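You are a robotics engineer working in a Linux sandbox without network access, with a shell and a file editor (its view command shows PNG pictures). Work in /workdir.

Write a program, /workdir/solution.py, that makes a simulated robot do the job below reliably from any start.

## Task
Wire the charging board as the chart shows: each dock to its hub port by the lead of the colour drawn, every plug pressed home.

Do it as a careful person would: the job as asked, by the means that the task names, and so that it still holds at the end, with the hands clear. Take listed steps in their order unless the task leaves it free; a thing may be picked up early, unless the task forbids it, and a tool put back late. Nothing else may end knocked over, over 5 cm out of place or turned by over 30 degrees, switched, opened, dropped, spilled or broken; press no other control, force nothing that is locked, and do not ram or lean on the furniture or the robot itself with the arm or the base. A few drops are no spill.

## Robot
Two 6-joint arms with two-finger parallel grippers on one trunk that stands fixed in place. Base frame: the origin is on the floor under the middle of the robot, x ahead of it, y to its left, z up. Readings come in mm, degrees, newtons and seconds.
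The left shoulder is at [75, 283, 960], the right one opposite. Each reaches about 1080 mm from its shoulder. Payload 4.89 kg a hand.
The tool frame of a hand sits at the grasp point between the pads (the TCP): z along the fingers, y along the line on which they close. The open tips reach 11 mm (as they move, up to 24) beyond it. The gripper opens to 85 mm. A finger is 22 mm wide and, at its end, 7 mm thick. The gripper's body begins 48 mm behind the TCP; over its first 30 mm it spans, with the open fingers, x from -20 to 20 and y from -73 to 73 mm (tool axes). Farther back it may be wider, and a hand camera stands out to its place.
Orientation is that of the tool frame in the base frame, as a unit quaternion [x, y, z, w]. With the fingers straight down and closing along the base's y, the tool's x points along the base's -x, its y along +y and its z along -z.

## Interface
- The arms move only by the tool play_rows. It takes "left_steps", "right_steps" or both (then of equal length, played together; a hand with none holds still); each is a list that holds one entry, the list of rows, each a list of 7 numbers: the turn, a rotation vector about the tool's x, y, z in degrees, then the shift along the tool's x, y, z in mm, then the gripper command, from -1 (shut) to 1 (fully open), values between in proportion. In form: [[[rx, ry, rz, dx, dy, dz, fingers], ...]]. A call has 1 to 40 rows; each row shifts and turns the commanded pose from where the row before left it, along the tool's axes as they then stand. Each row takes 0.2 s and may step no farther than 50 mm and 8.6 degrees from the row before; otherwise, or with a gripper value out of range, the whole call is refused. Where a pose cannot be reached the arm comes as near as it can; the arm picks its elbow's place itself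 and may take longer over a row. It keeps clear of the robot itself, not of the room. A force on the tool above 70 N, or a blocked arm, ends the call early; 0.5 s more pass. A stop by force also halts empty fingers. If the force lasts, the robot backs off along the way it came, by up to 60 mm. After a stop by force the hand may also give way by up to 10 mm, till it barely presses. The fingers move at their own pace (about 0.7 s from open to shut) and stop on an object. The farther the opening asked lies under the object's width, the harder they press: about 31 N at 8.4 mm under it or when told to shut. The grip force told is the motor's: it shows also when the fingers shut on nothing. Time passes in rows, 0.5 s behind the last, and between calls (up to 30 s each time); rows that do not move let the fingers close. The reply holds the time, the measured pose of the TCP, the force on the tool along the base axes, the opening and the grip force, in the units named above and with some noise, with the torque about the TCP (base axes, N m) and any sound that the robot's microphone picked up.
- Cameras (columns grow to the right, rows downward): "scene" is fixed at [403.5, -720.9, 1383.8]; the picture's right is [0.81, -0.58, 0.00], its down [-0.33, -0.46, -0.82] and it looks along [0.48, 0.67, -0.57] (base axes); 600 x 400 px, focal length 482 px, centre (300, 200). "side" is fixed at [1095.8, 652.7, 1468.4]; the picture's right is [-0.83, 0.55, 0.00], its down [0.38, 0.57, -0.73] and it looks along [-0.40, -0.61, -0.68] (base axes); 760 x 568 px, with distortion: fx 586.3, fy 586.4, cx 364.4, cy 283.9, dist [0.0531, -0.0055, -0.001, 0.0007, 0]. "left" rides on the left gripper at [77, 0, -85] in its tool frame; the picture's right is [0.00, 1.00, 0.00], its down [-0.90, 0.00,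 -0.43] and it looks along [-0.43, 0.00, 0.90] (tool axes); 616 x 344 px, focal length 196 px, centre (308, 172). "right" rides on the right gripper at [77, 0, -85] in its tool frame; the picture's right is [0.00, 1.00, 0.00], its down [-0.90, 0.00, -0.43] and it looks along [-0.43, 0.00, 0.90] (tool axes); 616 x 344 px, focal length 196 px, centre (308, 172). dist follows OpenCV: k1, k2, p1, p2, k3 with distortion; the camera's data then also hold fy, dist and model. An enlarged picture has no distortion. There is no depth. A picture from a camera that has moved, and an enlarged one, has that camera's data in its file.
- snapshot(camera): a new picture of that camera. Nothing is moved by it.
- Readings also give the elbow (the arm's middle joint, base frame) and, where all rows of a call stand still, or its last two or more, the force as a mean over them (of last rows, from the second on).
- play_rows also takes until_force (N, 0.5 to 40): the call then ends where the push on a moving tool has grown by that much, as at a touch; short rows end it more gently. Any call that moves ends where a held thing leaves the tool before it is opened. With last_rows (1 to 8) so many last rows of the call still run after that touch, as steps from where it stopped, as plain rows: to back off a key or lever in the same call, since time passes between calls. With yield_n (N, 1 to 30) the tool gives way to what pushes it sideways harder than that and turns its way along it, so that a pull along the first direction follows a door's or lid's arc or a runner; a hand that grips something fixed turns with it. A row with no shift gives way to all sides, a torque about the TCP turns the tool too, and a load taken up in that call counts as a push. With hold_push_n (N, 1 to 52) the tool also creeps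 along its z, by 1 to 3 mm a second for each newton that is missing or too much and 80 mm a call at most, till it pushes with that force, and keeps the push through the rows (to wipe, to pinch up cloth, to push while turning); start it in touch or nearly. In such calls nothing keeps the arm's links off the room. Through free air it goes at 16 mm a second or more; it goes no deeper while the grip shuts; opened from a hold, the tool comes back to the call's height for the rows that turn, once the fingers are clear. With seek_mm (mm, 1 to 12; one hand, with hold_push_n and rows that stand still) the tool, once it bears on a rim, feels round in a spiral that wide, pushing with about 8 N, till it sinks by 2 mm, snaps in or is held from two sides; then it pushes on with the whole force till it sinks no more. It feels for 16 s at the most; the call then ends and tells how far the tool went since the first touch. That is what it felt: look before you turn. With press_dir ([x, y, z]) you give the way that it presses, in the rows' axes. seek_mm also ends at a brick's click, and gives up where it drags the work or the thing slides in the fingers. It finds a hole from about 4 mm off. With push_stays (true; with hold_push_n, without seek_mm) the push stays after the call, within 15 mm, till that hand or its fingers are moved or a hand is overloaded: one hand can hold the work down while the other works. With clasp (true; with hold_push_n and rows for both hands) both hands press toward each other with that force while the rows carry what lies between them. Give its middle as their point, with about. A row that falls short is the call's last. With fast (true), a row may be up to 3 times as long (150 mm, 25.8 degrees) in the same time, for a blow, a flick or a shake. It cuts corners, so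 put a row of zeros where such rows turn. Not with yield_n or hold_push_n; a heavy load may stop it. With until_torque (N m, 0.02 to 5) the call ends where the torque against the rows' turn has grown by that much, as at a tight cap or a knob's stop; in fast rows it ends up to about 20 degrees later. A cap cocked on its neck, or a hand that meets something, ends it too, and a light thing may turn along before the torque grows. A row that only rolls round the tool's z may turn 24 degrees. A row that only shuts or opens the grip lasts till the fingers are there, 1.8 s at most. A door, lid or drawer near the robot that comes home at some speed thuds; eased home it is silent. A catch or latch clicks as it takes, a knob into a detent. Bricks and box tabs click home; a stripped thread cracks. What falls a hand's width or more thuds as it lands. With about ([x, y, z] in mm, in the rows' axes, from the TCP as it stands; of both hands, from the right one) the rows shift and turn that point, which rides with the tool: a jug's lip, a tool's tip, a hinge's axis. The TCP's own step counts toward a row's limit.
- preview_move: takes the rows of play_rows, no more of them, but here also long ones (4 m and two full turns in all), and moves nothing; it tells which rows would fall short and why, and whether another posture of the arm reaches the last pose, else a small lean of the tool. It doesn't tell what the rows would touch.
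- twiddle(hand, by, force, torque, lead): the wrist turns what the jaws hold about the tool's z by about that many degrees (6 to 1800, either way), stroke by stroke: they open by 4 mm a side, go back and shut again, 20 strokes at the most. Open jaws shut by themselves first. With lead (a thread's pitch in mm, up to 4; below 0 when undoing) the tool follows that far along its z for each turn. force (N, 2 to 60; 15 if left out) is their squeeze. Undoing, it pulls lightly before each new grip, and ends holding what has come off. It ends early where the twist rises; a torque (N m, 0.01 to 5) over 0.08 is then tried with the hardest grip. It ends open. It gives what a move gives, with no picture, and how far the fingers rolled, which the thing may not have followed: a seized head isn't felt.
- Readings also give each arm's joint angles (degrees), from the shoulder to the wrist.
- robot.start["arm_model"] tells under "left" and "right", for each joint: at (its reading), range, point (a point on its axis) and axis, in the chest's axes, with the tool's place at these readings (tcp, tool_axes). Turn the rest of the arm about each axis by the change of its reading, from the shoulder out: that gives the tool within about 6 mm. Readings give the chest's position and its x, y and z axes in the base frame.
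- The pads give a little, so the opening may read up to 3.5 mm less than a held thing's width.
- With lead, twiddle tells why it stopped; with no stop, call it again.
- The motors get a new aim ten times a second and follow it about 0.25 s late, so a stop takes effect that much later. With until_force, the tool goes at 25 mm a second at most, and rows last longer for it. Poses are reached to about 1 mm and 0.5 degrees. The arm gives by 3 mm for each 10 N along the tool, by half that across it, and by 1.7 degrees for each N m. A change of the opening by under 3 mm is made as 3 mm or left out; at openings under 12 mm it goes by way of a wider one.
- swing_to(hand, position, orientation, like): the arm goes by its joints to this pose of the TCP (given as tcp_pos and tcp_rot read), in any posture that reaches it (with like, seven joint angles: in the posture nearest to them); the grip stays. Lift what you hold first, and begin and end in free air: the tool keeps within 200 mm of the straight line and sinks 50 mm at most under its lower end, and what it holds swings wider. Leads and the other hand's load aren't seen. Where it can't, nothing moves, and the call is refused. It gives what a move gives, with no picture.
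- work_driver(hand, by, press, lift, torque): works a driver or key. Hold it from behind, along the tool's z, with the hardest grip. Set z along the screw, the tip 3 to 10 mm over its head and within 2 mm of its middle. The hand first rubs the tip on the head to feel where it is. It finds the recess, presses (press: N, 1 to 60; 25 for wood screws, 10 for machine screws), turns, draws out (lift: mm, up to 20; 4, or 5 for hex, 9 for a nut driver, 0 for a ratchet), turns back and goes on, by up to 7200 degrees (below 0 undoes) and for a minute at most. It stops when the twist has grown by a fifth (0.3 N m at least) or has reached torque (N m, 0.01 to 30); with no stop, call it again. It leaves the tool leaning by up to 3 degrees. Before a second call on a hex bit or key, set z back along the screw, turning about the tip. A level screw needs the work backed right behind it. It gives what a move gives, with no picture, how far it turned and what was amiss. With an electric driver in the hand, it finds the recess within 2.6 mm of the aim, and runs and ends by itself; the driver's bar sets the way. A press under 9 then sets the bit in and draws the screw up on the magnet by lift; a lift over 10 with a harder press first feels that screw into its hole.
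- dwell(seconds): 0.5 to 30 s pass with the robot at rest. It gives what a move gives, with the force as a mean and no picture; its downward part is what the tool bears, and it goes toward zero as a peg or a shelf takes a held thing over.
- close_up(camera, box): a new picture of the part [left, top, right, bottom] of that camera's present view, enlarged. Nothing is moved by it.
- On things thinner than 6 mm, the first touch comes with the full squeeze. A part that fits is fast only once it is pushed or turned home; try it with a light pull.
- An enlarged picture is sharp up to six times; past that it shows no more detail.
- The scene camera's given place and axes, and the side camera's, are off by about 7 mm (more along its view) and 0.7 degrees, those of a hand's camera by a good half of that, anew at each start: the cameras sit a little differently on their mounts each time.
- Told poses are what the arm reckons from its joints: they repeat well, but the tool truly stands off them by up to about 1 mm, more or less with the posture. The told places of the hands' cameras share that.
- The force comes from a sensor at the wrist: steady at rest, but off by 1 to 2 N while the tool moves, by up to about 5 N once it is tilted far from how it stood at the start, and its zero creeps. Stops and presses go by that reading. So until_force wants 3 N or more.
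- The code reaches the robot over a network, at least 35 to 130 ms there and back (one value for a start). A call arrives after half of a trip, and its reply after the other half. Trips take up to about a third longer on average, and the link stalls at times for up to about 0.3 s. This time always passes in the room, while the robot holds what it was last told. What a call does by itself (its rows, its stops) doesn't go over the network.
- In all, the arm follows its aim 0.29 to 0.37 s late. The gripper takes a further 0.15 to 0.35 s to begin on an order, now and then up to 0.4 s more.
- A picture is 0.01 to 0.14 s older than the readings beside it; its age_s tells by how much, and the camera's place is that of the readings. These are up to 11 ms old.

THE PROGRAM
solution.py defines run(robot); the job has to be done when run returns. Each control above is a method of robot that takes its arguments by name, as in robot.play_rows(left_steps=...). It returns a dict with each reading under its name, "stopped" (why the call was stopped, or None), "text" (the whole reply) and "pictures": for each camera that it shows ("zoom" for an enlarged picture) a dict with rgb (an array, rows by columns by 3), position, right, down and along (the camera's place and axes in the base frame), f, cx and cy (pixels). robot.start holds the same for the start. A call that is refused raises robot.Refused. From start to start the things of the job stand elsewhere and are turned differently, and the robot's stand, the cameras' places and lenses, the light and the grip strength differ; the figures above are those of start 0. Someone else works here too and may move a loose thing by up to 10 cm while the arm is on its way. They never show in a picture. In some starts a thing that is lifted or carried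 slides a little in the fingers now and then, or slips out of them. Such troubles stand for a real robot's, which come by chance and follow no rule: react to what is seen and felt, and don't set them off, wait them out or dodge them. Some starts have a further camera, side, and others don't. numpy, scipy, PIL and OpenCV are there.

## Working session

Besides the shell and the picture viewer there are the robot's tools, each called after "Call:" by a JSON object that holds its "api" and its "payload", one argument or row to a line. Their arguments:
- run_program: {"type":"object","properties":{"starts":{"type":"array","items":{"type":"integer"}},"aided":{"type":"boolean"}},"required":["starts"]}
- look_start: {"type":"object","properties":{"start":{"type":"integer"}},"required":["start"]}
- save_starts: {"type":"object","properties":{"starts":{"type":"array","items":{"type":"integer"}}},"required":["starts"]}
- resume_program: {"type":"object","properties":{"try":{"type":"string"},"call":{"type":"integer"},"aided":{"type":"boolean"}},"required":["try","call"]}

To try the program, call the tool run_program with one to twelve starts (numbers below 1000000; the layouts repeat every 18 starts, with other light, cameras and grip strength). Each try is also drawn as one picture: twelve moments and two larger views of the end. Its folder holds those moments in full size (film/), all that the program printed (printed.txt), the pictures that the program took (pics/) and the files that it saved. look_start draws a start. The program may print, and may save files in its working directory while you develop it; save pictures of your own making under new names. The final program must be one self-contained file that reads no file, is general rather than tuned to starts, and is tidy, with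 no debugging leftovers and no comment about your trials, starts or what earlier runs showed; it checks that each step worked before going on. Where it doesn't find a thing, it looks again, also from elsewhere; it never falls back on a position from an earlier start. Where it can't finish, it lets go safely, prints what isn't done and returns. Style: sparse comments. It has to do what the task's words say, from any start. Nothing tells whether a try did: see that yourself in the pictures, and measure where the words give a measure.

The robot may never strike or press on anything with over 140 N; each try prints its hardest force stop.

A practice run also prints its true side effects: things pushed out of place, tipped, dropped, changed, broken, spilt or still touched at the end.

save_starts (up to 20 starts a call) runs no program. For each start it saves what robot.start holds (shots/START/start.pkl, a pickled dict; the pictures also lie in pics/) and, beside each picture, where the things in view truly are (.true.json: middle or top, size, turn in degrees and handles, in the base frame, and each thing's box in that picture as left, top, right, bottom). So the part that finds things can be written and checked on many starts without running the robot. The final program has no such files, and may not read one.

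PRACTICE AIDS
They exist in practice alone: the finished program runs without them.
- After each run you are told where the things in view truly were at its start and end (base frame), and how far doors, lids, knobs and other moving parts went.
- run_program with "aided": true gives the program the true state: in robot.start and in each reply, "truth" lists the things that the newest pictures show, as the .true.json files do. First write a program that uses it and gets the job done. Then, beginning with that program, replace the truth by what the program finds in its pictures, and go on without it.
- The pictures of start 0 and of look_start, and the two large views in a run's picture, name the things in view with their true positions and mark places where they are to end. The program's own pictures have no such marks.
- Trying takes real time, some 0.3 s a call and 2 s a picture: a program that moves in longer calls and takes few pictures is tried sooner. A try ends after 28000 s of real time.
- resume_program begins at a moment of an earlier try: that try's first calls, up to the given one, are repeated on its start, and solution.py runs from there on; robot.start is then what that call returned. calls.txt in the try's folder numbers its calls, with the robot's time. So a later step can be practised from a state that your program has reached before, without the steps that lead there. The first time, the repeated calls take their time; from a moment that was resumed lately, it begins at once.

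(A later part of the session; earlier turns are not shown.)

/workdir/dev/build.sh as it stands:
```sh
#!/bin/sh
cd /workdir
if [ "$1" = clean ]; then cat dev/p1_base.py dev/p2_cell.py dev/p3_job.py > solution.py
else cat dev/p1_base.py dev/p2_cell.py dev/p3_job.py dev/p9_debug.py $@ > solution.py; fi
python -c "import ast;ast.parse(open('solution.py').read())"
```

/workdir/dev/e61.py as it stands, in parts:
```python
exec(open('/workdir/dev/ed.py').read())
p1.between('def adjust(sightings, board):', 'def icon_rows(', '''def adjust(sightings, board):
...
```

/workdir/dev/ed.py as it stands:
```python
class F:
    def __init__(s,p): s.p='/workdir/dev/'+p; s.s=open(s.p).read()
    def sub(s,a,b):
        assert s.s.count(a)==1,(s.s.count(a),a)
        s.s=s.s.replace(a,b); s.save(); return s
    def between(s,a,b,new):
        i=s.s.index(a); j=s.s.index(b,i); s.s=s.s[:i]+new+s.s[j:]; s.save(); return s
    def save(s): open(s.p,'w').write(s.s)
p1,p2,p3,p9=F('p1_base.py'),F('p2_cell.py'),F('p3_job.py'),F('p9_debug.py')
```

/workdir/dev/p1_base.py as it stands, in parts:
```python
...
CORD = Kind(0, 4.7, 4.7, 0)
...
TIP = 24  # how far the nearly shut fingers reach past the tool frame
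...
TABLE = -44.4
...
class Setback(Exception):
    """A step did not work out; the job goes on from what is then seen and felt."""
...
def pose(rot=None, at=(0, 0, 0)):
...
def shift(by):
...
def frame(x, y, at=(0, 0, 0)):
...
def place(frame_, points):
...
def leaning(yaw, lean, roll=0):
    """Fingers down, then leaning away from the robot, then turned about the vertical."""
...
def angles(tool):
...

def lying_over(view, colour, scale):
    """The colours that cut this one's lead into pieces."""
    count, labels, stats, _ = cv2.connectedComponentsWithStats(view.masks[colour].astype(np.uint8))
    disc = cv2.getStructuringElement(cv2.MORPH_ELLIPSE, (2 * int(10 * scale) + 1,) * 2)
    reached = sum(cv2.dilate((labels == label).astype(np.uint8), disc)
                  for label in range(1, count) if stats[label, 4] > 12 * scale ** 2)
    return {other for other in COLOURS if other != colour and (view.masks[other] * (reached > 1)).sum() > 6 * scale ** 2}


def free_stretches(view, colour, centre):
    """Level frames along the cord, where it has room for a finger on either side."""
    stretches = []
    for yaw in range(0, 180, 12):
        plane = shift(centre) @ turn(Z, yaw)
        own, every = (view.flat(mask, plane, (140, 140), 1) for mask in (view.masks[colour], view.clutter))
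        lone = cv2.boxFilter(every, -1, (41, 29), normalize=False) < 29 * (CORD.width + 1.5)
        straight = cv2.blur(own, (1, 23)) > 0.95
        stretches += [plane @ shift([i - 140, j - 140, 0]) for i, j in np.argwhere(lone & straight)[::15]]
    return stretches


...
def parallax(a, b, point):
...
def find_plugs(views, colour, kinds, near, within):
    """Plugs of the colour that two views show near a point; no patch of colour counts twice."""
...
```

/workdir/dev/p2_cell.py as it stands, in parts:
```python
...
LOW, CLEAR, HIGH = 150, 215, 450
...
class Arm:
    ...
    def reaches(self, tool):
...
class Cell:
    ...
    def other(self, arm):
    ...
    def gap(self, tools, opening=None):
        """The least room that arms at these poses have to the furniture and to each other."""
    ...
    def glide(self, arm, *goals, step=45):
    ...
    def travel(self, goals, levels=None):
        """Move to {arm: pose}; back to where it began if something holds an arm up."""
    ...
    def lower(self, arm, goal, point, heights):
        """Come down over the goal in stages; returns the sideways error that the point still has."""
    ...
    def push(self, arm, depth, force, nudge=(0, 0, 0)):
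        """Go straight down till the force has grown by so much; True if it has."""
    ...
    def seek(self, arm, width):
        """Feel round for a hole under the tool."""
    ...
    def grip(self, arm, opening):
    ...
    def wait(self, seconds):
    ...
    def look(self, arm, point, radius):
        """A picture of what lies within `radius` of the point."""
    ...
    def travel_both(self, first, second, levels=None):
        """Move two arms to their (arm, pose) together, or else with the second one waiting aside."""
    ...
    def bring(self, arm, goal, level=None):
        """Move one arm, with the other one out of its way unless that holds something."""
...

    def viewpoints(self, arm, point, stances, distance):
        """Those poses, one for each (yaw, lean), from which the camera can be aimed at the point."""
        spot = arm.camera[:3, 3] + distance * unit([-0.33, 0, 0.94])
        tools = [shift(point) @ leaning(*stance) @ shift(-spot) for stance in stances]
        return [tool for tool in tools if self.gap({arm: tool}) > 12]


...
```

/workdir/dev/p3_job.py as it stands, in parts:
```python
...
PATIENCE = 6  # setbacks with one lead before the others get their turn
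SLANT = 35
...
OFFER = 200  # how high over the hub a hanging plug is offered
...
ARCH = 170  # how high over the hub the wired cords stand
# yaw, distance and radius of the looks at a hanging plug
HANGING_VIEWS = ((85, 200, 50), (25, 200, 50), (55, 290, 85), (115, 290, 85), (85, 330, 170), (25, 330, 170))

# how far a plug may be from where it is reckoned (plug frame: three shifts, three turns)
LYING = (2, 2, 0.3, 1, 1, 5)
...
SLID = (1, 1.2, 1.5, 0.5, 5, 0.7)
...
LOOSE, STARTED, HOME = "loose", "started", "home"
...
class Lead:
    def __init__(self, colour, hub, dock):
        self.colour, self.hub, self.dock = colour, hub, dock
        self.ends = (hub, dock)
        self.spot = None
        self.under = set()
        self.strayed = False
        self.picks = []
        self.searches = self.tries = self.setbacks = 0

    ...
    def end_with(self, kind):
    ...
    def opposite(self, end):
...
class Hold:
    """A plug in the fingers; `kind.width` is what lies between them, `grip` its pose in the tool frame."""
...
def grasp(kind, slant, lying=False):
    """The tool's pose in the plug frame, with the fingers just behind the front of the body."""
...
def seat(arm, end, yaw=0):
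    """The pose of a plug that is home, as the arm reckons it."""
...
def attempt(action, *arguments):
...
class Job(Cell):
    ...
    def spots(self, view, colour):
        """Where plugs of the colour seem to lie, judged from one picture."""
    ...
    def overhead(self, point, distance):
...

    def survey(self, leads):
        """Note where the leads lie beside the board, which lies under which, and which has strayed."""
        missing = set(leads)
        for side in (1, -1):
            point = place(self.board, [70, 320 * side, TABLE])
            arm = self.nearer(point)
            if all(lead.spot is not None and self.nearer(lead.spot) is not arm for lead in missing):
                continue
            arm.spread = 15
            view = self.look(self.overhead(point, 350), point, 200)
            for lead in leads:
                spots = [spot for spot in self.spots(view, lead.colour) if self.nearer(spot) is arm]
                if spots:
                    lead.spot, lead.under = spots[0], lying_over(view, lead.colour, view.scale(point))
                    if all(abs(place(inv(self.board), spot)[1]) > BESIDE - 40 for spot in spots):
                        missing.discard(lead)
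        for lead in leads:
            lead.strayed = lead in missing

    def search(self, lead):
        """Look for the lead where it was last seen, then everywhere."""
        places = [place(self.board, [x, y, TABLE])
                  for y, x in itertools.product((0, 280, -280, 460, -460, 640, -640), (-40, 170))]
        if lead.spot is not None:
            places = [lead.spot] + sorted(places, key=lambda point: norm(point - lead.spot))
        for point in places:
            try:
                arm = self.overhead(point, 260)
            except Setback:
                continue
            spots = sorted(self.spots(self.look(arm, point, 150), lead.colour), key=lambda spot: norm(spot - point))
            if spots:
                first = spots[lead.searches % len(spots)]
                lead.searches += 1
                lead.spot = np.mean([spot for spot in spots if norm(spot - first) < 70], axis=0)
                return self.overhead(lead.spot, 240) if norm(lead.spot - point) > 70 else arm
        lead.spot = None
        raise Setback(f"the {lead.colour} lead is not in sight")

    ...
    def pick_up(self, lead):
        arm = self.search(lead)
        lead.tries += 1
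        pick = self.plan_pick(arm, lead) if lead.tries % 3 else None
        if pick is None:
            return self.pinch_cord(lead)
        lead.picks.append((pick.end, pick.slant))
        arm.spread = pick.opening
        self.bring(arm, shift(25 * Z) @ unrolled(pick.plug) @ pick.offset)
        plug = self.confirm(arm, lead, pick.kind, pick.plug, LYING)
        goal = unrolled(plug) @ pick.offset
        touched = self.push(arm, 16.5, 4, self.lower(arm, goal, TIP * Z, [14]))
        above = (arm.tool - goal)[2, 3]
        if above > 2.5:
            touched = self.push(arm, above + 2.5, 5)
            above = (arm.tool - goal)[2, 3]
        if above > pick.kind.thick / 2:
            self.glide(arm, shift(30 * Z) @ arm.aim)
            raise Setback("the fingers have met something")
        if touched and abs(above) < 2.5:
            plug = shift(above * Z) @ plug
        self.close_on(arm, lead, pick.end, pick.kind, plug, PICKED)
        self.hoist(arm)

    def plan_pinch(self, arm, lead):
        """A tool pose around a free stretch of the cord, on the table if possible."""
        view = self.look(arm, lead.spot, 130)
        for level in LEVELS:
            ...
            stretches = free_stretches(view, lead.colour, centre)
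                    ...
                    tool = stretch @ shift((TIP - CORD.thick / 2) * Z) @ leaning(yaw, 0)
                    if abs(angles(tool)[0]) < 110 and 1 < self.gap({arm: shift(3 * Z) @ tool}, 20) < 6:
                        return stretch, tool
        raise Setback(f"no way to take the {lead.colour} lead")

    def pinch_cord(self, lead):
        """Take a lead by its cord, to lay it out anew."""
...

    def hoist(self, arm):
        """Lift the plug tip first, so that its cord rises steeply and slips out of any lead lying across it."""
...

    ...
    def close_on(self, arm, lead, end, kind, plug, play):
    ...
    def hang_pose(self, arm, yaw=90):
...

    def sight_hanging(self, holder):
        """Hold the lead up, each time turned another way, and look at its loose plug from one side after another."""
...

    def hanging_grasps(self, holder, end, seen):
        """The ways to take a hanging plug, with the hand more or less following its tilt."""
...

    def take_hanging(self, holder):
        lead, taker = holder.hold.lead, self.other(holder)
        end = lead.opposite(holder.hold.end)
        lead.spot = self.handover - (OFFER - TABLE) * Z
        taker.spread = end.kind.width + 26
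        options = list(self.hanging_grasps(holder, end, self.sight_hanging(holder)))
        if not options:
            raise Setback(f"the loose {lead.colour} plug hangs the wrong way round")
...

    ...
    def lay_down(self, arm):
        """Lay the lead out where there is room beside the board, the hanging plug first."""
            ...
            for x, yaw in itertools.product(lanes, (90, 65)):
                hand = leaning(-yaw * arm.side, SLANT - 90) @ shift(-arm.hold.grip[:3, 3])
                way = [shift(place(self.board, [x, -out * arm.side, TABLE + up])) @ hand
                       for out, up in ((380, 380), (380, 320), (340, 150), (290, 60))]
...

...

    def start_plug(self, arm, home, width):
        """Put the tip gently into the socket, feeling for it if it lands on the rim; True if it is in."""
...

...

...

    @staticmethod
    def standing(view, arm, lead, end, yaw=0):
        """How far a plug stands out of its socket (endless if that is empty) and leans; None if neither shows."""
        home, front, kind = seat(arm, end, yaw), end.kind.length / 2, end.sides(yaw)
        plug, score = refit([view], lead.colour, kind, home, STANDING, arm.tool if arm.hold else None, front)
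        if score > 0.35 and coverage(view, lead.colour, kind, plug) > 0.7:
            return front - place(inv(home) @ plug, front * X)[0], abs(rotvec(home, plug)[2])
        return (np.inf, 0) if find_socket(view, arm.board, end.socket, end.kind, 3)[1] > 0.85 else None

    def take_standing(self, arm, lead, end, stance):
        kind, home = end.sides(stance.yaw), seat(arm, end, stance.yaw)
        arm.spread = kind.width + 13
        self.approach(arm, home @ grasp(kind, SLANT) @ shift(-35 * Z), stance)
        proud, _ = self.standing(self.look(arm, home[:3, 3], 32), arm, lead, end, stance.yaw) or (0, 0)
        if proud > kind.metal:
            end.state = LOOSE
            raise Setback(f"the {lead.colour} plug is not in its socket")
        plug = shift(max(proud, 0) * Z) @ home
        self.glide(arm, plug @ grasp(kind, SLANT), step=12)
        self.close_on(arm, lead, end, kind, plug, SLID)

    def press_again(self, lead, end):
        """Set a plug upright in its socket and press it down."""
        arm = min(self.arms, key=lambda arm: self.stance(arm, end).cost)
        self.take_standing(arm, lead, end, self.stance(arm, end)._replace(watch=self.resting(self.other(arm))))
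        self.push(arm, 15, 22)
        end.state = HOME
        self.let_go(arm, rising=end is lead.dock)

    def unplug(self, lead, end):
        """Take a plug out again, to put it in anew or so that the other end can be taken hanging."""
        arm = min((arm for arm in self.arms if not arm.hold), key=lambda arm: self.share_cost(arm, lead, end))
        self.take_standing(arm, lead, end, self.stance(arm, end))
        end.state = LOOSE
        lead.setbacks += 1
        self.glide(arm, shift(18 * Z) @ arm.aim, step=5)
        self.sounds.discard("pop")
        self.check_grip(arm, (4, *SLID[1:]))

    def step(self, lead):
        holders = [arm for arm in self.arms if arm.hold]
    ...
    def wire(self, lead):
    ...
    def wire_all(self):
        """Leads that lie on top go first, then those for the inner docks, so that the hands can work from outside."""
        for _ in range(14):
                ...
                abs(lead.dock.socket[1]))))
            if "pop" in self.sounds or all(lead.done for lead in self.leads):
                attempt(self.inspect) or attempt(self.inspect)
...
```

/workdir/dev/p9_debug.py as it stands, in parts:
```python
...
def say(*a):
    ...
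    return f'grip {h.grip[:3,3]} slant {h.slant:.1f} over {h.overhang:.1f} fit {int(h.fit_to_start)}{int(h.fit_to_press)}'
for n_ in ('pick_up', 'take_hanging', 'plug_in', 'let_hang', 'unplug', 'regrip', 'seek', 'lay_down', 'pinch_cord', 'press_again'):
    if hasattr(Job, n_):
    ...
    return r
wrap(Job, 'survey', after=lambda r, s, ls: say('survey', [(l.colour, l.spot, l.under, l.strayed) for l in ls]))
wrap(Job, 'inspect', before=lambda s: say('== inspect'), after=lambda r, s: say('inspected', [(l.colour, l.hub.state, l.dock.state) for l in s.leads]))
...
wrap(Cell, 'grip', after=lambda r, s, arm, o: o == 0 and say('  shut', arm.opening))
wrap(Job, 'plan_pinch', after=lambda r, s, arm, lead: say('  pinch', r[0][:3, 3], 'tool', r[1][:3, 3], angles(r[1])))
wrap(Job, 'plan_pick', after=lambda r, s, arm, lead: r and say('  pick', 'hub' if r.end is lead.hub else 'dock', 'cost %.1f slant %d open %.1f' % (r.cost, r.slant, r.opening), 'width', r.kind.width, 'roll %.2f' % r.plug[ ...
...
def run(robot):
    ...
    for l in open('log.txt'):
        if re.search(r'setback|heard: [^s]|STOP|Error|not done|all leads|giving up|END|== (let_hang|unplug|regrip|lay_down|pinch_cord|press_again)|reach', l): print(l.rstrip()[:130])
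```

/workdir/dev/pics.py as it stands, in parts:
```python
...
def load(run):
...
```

View /workdir/v/m.png

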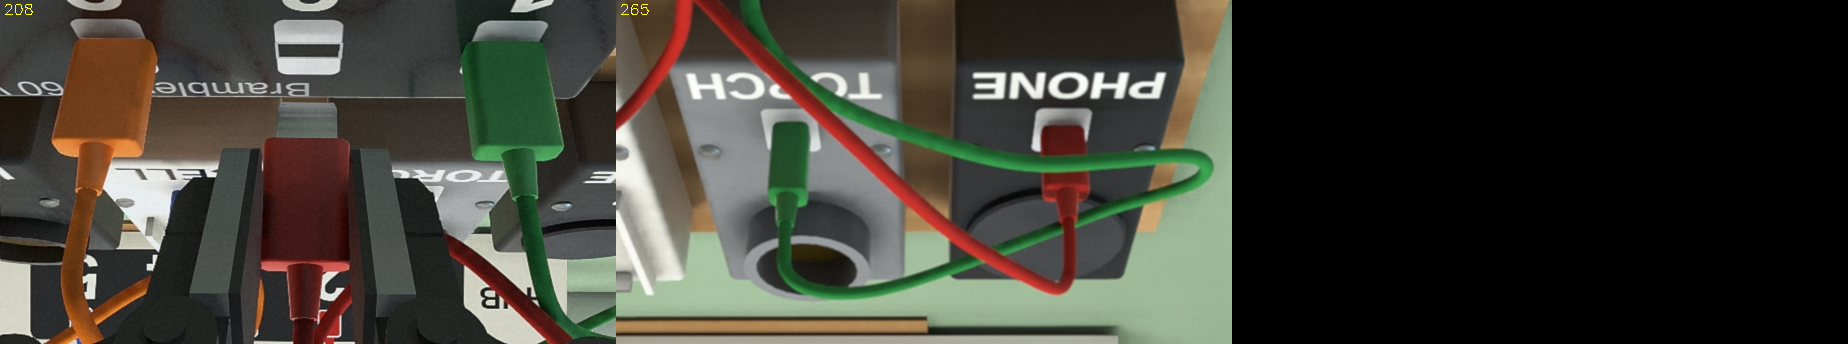

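```bash
cd /workdir && cat > dev/e62.py <<'EOF'
exec(open('/workdir/dev/ed.py').read())
p1.between('def lying_over(', 'def free_stretches(', '')
p3.sub('''        self.under = set()
        self.strayed = False
''','')
p3.sub("self.searches = self.tries = self.setbacks = 0", "self.searches = self.tries = self.stirs = self.setbacks = 0")
p3.between('    def survey(self, leads):', '    def search(', '''    def survey(self, leads):
        """Note where the loose leads lie now, since lifting one may have dragged another along."""
        missing = list(leads)
        for side in (1, -1):
            point = place(self.board, [70, 300 * side, TABLE])
            arm = self.nearer(point)
            if any(lead.spot is None or self.nearer(lead.spot) is arm for lead in missing):
                arm.spread = 15
                view = self.look(self.overhead(point, 350), point, 200)
                for lead in list(missing):
                    for spot in self.spots(view, lead.colour)[:1]:
                        lead.spot = spot
                        missing.remove(lead)
        for lead in missing:
            attempt(self.search, lead)

    def in_the_way(self, lead):
        return lead.loose and lead.spot is not None and lead.spot[2] > self.board[2, 3] + TABLE + 10

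''')
p3.between('        """Leads that lie on top go first', '            if "pop" in self.sounds or all(', '''        """Leads that lie on the board go first, then those for the inner docks: the hands work from outside."""
        for _ in range(14):
            waiting = [lead for lead in self.leads if not lead.done]
            if not waiting:
                return
            attempt(self.survey, [lead for lead in waiting if lead.loose and lead.setbacks < PATIENCE])
            self.wire(min(waiting, key=lambda lead: (
                lead.setbacks // PATIENCE, not self.in_the_way(lead), abs(lead.dock.socket[1]))))
''')
# hanging
p3.between('# yaw, distance and radius of the looks', '# how far a plug may be', '''# yaw, distance, radius and height of the looks at a hanging plug
HANGING_VIEWS = ((85, 200, 50, 0), (25, 200, 50, 0), (55, 290, 85, 0), (115, 290, 85, 0),
                 (85, 330, 150, 130), (25, 330, 150, 130), (55, 330, 170, 0))

''')
p3.between('    def sight_hanging(self, holder):', '    def hanging_grasps(', '''    def sight_hanging(self, holder, hang):
        """Hold the lead up and look at its loose plug from one side after another."""
        hold, taker, views = holder.hold, self.other(holder), []
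        lead, kinds = hold.lead, [end.kind for end in hold.lead.ends]
        for yaw, distance, radius, height in HANGING_VIEWS:
            point = self.handover + height * Z
            stances = [(yaw * taker.side, lean) for lean in (54, 44, 34)]
            for tool in self.viewpoints(taker, point, stances, distance, {holder: hang})[:1]:
                if views:
                    self.travel({taker: tool}, {taker: LOW})
                else:
                    self.travel_both((holder, hang), (taker, tool), {holder: HIGH})
                    self.wait(8)
                view = self.look(taker, point, radius)
                plugs = [seen for earlier in views if parallax(earlier.eye, view.eye, point) > 26
                         for seen in find_plugs([earlier, view], lead.colour, kinds, point, 200)
                         if norm((seen.pose - holder.tool)[:3, 3]) > 70]
                if plugs:
                    return max(plugs, key=lambda seen: seen.score)
                views.append(view)
        raise Setback(f"the loose {lead.colour} plug is not in sight")

    def offer(self, holder):
        """Let the loose plug hang at the place of handover, each time turned another way; returns how it is seen."""
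        turned = self.hang_pose(holder, (90, 120, 150)[holder.hold.offers])
        holder.hold.offers += 1
        hang = turned if holder.reaches(turned) else self.hang_pose(holder)
        seen = self.sight_hanging(holder, hang)
        nearer = shift(self.handover - seen.pose[:3, 3]) @ hang
        if norm((nearer - hang)[:3, 3]) > 75 and holder.reaches(nearer):
            return self.sight_hanging(holder, nearer)
        return seen

''')
p3.sub('''        lead, taker = holder.hold.lead, self.other(holder)
        end = lead.opposite(holder.hold.end)
        lead.spot = self.handover - (OFFER - TABLE) * Z
        taker.spread = end.kind.width + 26
        options = list(self.hanging_grasps(holder, end, self.sight_hanging(holder)))
''','''        hold, lead, taker = holder.hold, holder.hold.lead, self.other(holder)
        lead.spot = self.handover - (OFFER - TABLE) * Z
        taker.spread = lead.opposite(hold.end).kind.width + 26
        seen = self.offer(holder)
        end = lead.end_with(seen.kind)
        if end is hold.end:
            hold.end, hold.askew = lead.opposite(end), True
        options = list(self.hanging_grasps(holder, end, seen))
''')
p2.sub('''    def viewpoints(self, arm, point, stances, distance):''','''    def viewpoints(self, arm, point, stances, distance, others=()):''')
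p2.sub("return [tool for tool in tools if self.gap({arm: tool}) > 12]", "return [tool for tool in tools if self.gap({arm: tool, **dict(others)}) > 12]")
# top-up
p3.between('    def start_plug(', '    @staticmethod\n    def standing', '''    @staticmethod
    def depth(arm):
        return -place(inv(arm.board) @ arm.tool, arm.hold.tip)[2]

    def start_plug(self, arm, home, width):
        """Put the tip gently into the socket, feeling for it if it lands on the rim; True if it is in."""
        hold, enough = arm.hold, 0.27 * arm.hold.kind.metal
        self.sounds.discard("snap")
        touch = shift(hold.kind.metal * Z) @ home @ inv(hold.grip)
        self.push(arm, 22, 11, 0.7 * self.lower(arm, touch, hold.tip, [9, 4]))
        if self.depth(arm) < enough:
            self.seek(arm, width)
        return self.depth(arm) >= enough

    def regrip(self, arm, higher=0):
        """Take a better hold of a plug whose tip is in its socket."""
        hold, arm.hold = arm.hold, None
        plug, hold.end.state = arm.tool @ hold.grip, STARTED
        self.grip(arm, hold.kind.width + 7)
        self.glide(arm, shift(higher * Z) @ plug @ grasp(hold.kind, SLANT), step=5)
        self.close_on(arm, hold.lead, hold.end, hold.kind, plug, SLID)
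        hold.end.state = LOOSE

    def press(self, arm):
        """Push till the plug sinks no more."""
        self.push(arm, 24, 22)
        for force in (24, 28):
            before = self.depth(arm)
            self.push(arm, 24, force)
            if self.depth(arm) - before < 0.4:
                break

    def press_home(self, arm, yaw):
        """True if the plug is then heard or seen to be home."""
        lead, end = arm.hold.lead, arm.hold.end
        if not arm.hold.fit_to_press:
            self.regrip(arm)
        self.press(arm)
        if "snap" in self.sounds:
            if self.depth(arm) < end.kind.metal - 0.35:
                self.regrip(arm, 2)  # another cord may be caught under the fingers
                self.press(arm)
            return True
        seen = self.standing(self.look(arm, seat(arm, end)[:3, 3], 30), arm, lead, end, yaw)
        return seen is not None and seen[0] < 0.8 and seen[1] < 3

''')
# stir
p3.sub('''                    if abs(angles(tool)[0]) < 110 and 1 < self.gap({arm: shift(3 * Z) @ tool}, 20) < 6:
                        return stretch, tool
''','''                    if abs(angles(tool)[0]) < 110 and 1 < self.gap({arm: shift(3 * Z) @ tool}, 20) < 6:
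                        return tool
''')
p3.between('    def pinch_cord(self, lead):', '    def hoist(', '''    def stir(self, lead):
        """Brush over the cord to topple a loop that stands on edge; if that was tried, lay the lead out anew."""
        arm = self.overhead(lead.spot, 260)
        goal = self.plan_pinch(arm, lead)
        arm.spread = 20
        self.bring(arm, shift(30 * Z) @ goal)
        lead.stirs += 1
        over = shift(8 * Z) @ goal
        aside = max((over @ shift(55 * sign * Y) for sign in (1, -1)), key=lambda tool: self.gap({arm: tool}))
        if lead.stirs % 2 and not self.in_the_way(lead) and self.gap({arm: aside}) > 5:
            return self.glide(arm, over, aside, shift(50 * Z) @ aside, step=12)
        self.push(arm, 17, 4, self.lower(arm, goal, TIP * Z, [14]))
        self.grip(arm, 0)
        if not 0.9 < arm.opening < 8:
            self.grip(arm, 24)
            self.glide(arm, shift(40 * Z) @ arm.aim)
            raise Setback(f"the fingers have missed the {lead.colour} cord")
        arm.hold = Hold(lead, lead.hub, CORD, frame(X, -Y, (TIP - CORD.thick / 2) * Z))
        self.lay_down(arm)

''')
p3.sub("return self.pinch_cord(lead)", "return self.stir(lead)")
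p3.sub('''                hand = leaning(-yaw * arm.side, SLANT - 90) @ shift(-arm.hold.grip[:3, 3])
                way = [shift(place(self.board, [x, -out''','''                hand = leaning(-yaw * arm.side, np.clip(arm.hold.slant, SLANT, 90) - 90) @ shift(-arm.hold.grip[:3, 3])
                way = [shift(place(self.board, [x, -out''')
p9.sub("'pinch_cord', 'press_again'", "'stir', 'press_again'")
p9.sub("lay_down|pinch_cord|press_again", "lay_down|stir|press_again")
p9.sub("say('  pinch', r[0][:3, 3], 'tool', r[1][:3, 3], angles(r[1]))", "say('  pinch', r[:3, 3], angles(r))")
p9.sub("[(l.colour, l.spot, l.under, l.strayed) for l in ls]", "[(l.colour, l.spot) for l in ls]")
EOF
python dev/e62.py && dev/build.sh && grep -n "BESIDE" dev/p3_job.py; python - <<'EOF'
import pickle
for r in ('043_start320','043_start338','043_start356','043_start321','043_start332'):
    print(r, sorted(pickle.load(open(f'/workdir/runs/{r}/log.pkl','rb'))['states']))
EOF
```

```text
7:BESIDE = 210  # how far to the side the board ends
422:        outs = (np.clip(abs(behind[1]), 340, 440), 340, 440) if abs(y) > BESIDE else (abs(y),)
043_start320 [22, 35, 46, 57, 72, 85, 96, 108, 123, 136, 147, 158, 190, 197, 201, 212, 223, 237, 250, 261, 273, 286, 310, 341, 361, 374, 387, 400, 413, 418, 432, 445, 456, 467]
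043_start338 [22, 35, 46, 57, 71, 84, 95, 106, 120, 133, 144, 146, 157, 168, 183, 196, 207, 218, 230, 243, 251, 259, 269, 274, 279, 293, 308, 319, 321, 332, 343, 353]
043_start356 [22, 35, 46, 57, 71, 84, 95, 106, 120, 133, 144, 155, 169, 182, 193, 204, 216, 229, 239, 252, 254, 262, 267, 281, 292, 304, 314]
043_start321 [22, 35, 46, 58, 72, 85, 96, 107, 121, 134, 145, 156, 168, 181, 192, 204, 214, 224, 237, 248, 259, 269, 276, 293, 295, 307, 322, 340, 351, 359, 366, 383, 406, 409, 412, 415, 418, 432, 443, 457, 471, 484, 504, 517, 522, 536, 549, 569]
043_start332 [22, 35, 46, 57, 71, 84, 95, 106, 122, 135, 146, 157, 171, 184, 195, 206, 218, 231, 242, 253, 263]
```

```bash
cd /workdir; ls; wc -l dev/p*.py; cat dev/build.sh; cat dev/resume.py
```

```text
dev
pics
runs
shots
solution.py
start0
v
  507 dev/p1_base.py
  289 dev/p2_cell.py
  817 dev/p3_job.py
  145 dev/p9_debug.py
   18 dev/pics.py
 1776 total
#!/bin/sh
cd /workdir
if [ "$1" = clean ]; then cat dev/p1_base.py dev/p2_cell.py dev/p3_job.py > solution.py
else cat dev/p1_base.py dev/p2_cell.py dev/p3_job.py dev/p9_debug.py $@ > solution.py; fi
python -c "import ast;ast.parse(open('solution.py').read())"
"""python dev/resume.py RUN CALL [extra.py] : build solution.py that goes on from the saved state"""
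import sys,pickle,glob,base64,subprocess
from pics import folder
run,call=sys.argv[1],int(sys.argv[2])
L=pickle.load(open(folder(run)+'/log.pkl','rb'))
code=f'''
import base64
STATE = pickle.loads(base64.b64decode({base64.b64encode(L["states"][call])!r}))
def _run(robot):
    robot.n = {call}
    job = load_state(robot, STATE)
    try:
        for arm in job.arms:
            if arm.hold: job.wire(arm.hold.lead)
        job.wire_all()
    except (Setback, robot.Refused) as trouble:
        print(trouble)
    job.finish()
'''
open('/workdir/dev/_resume.py','w').write(code)
subprocess.run(['/workdir/dev/build.sh','dev/_resume.py',*sys.argv[3:]])
```

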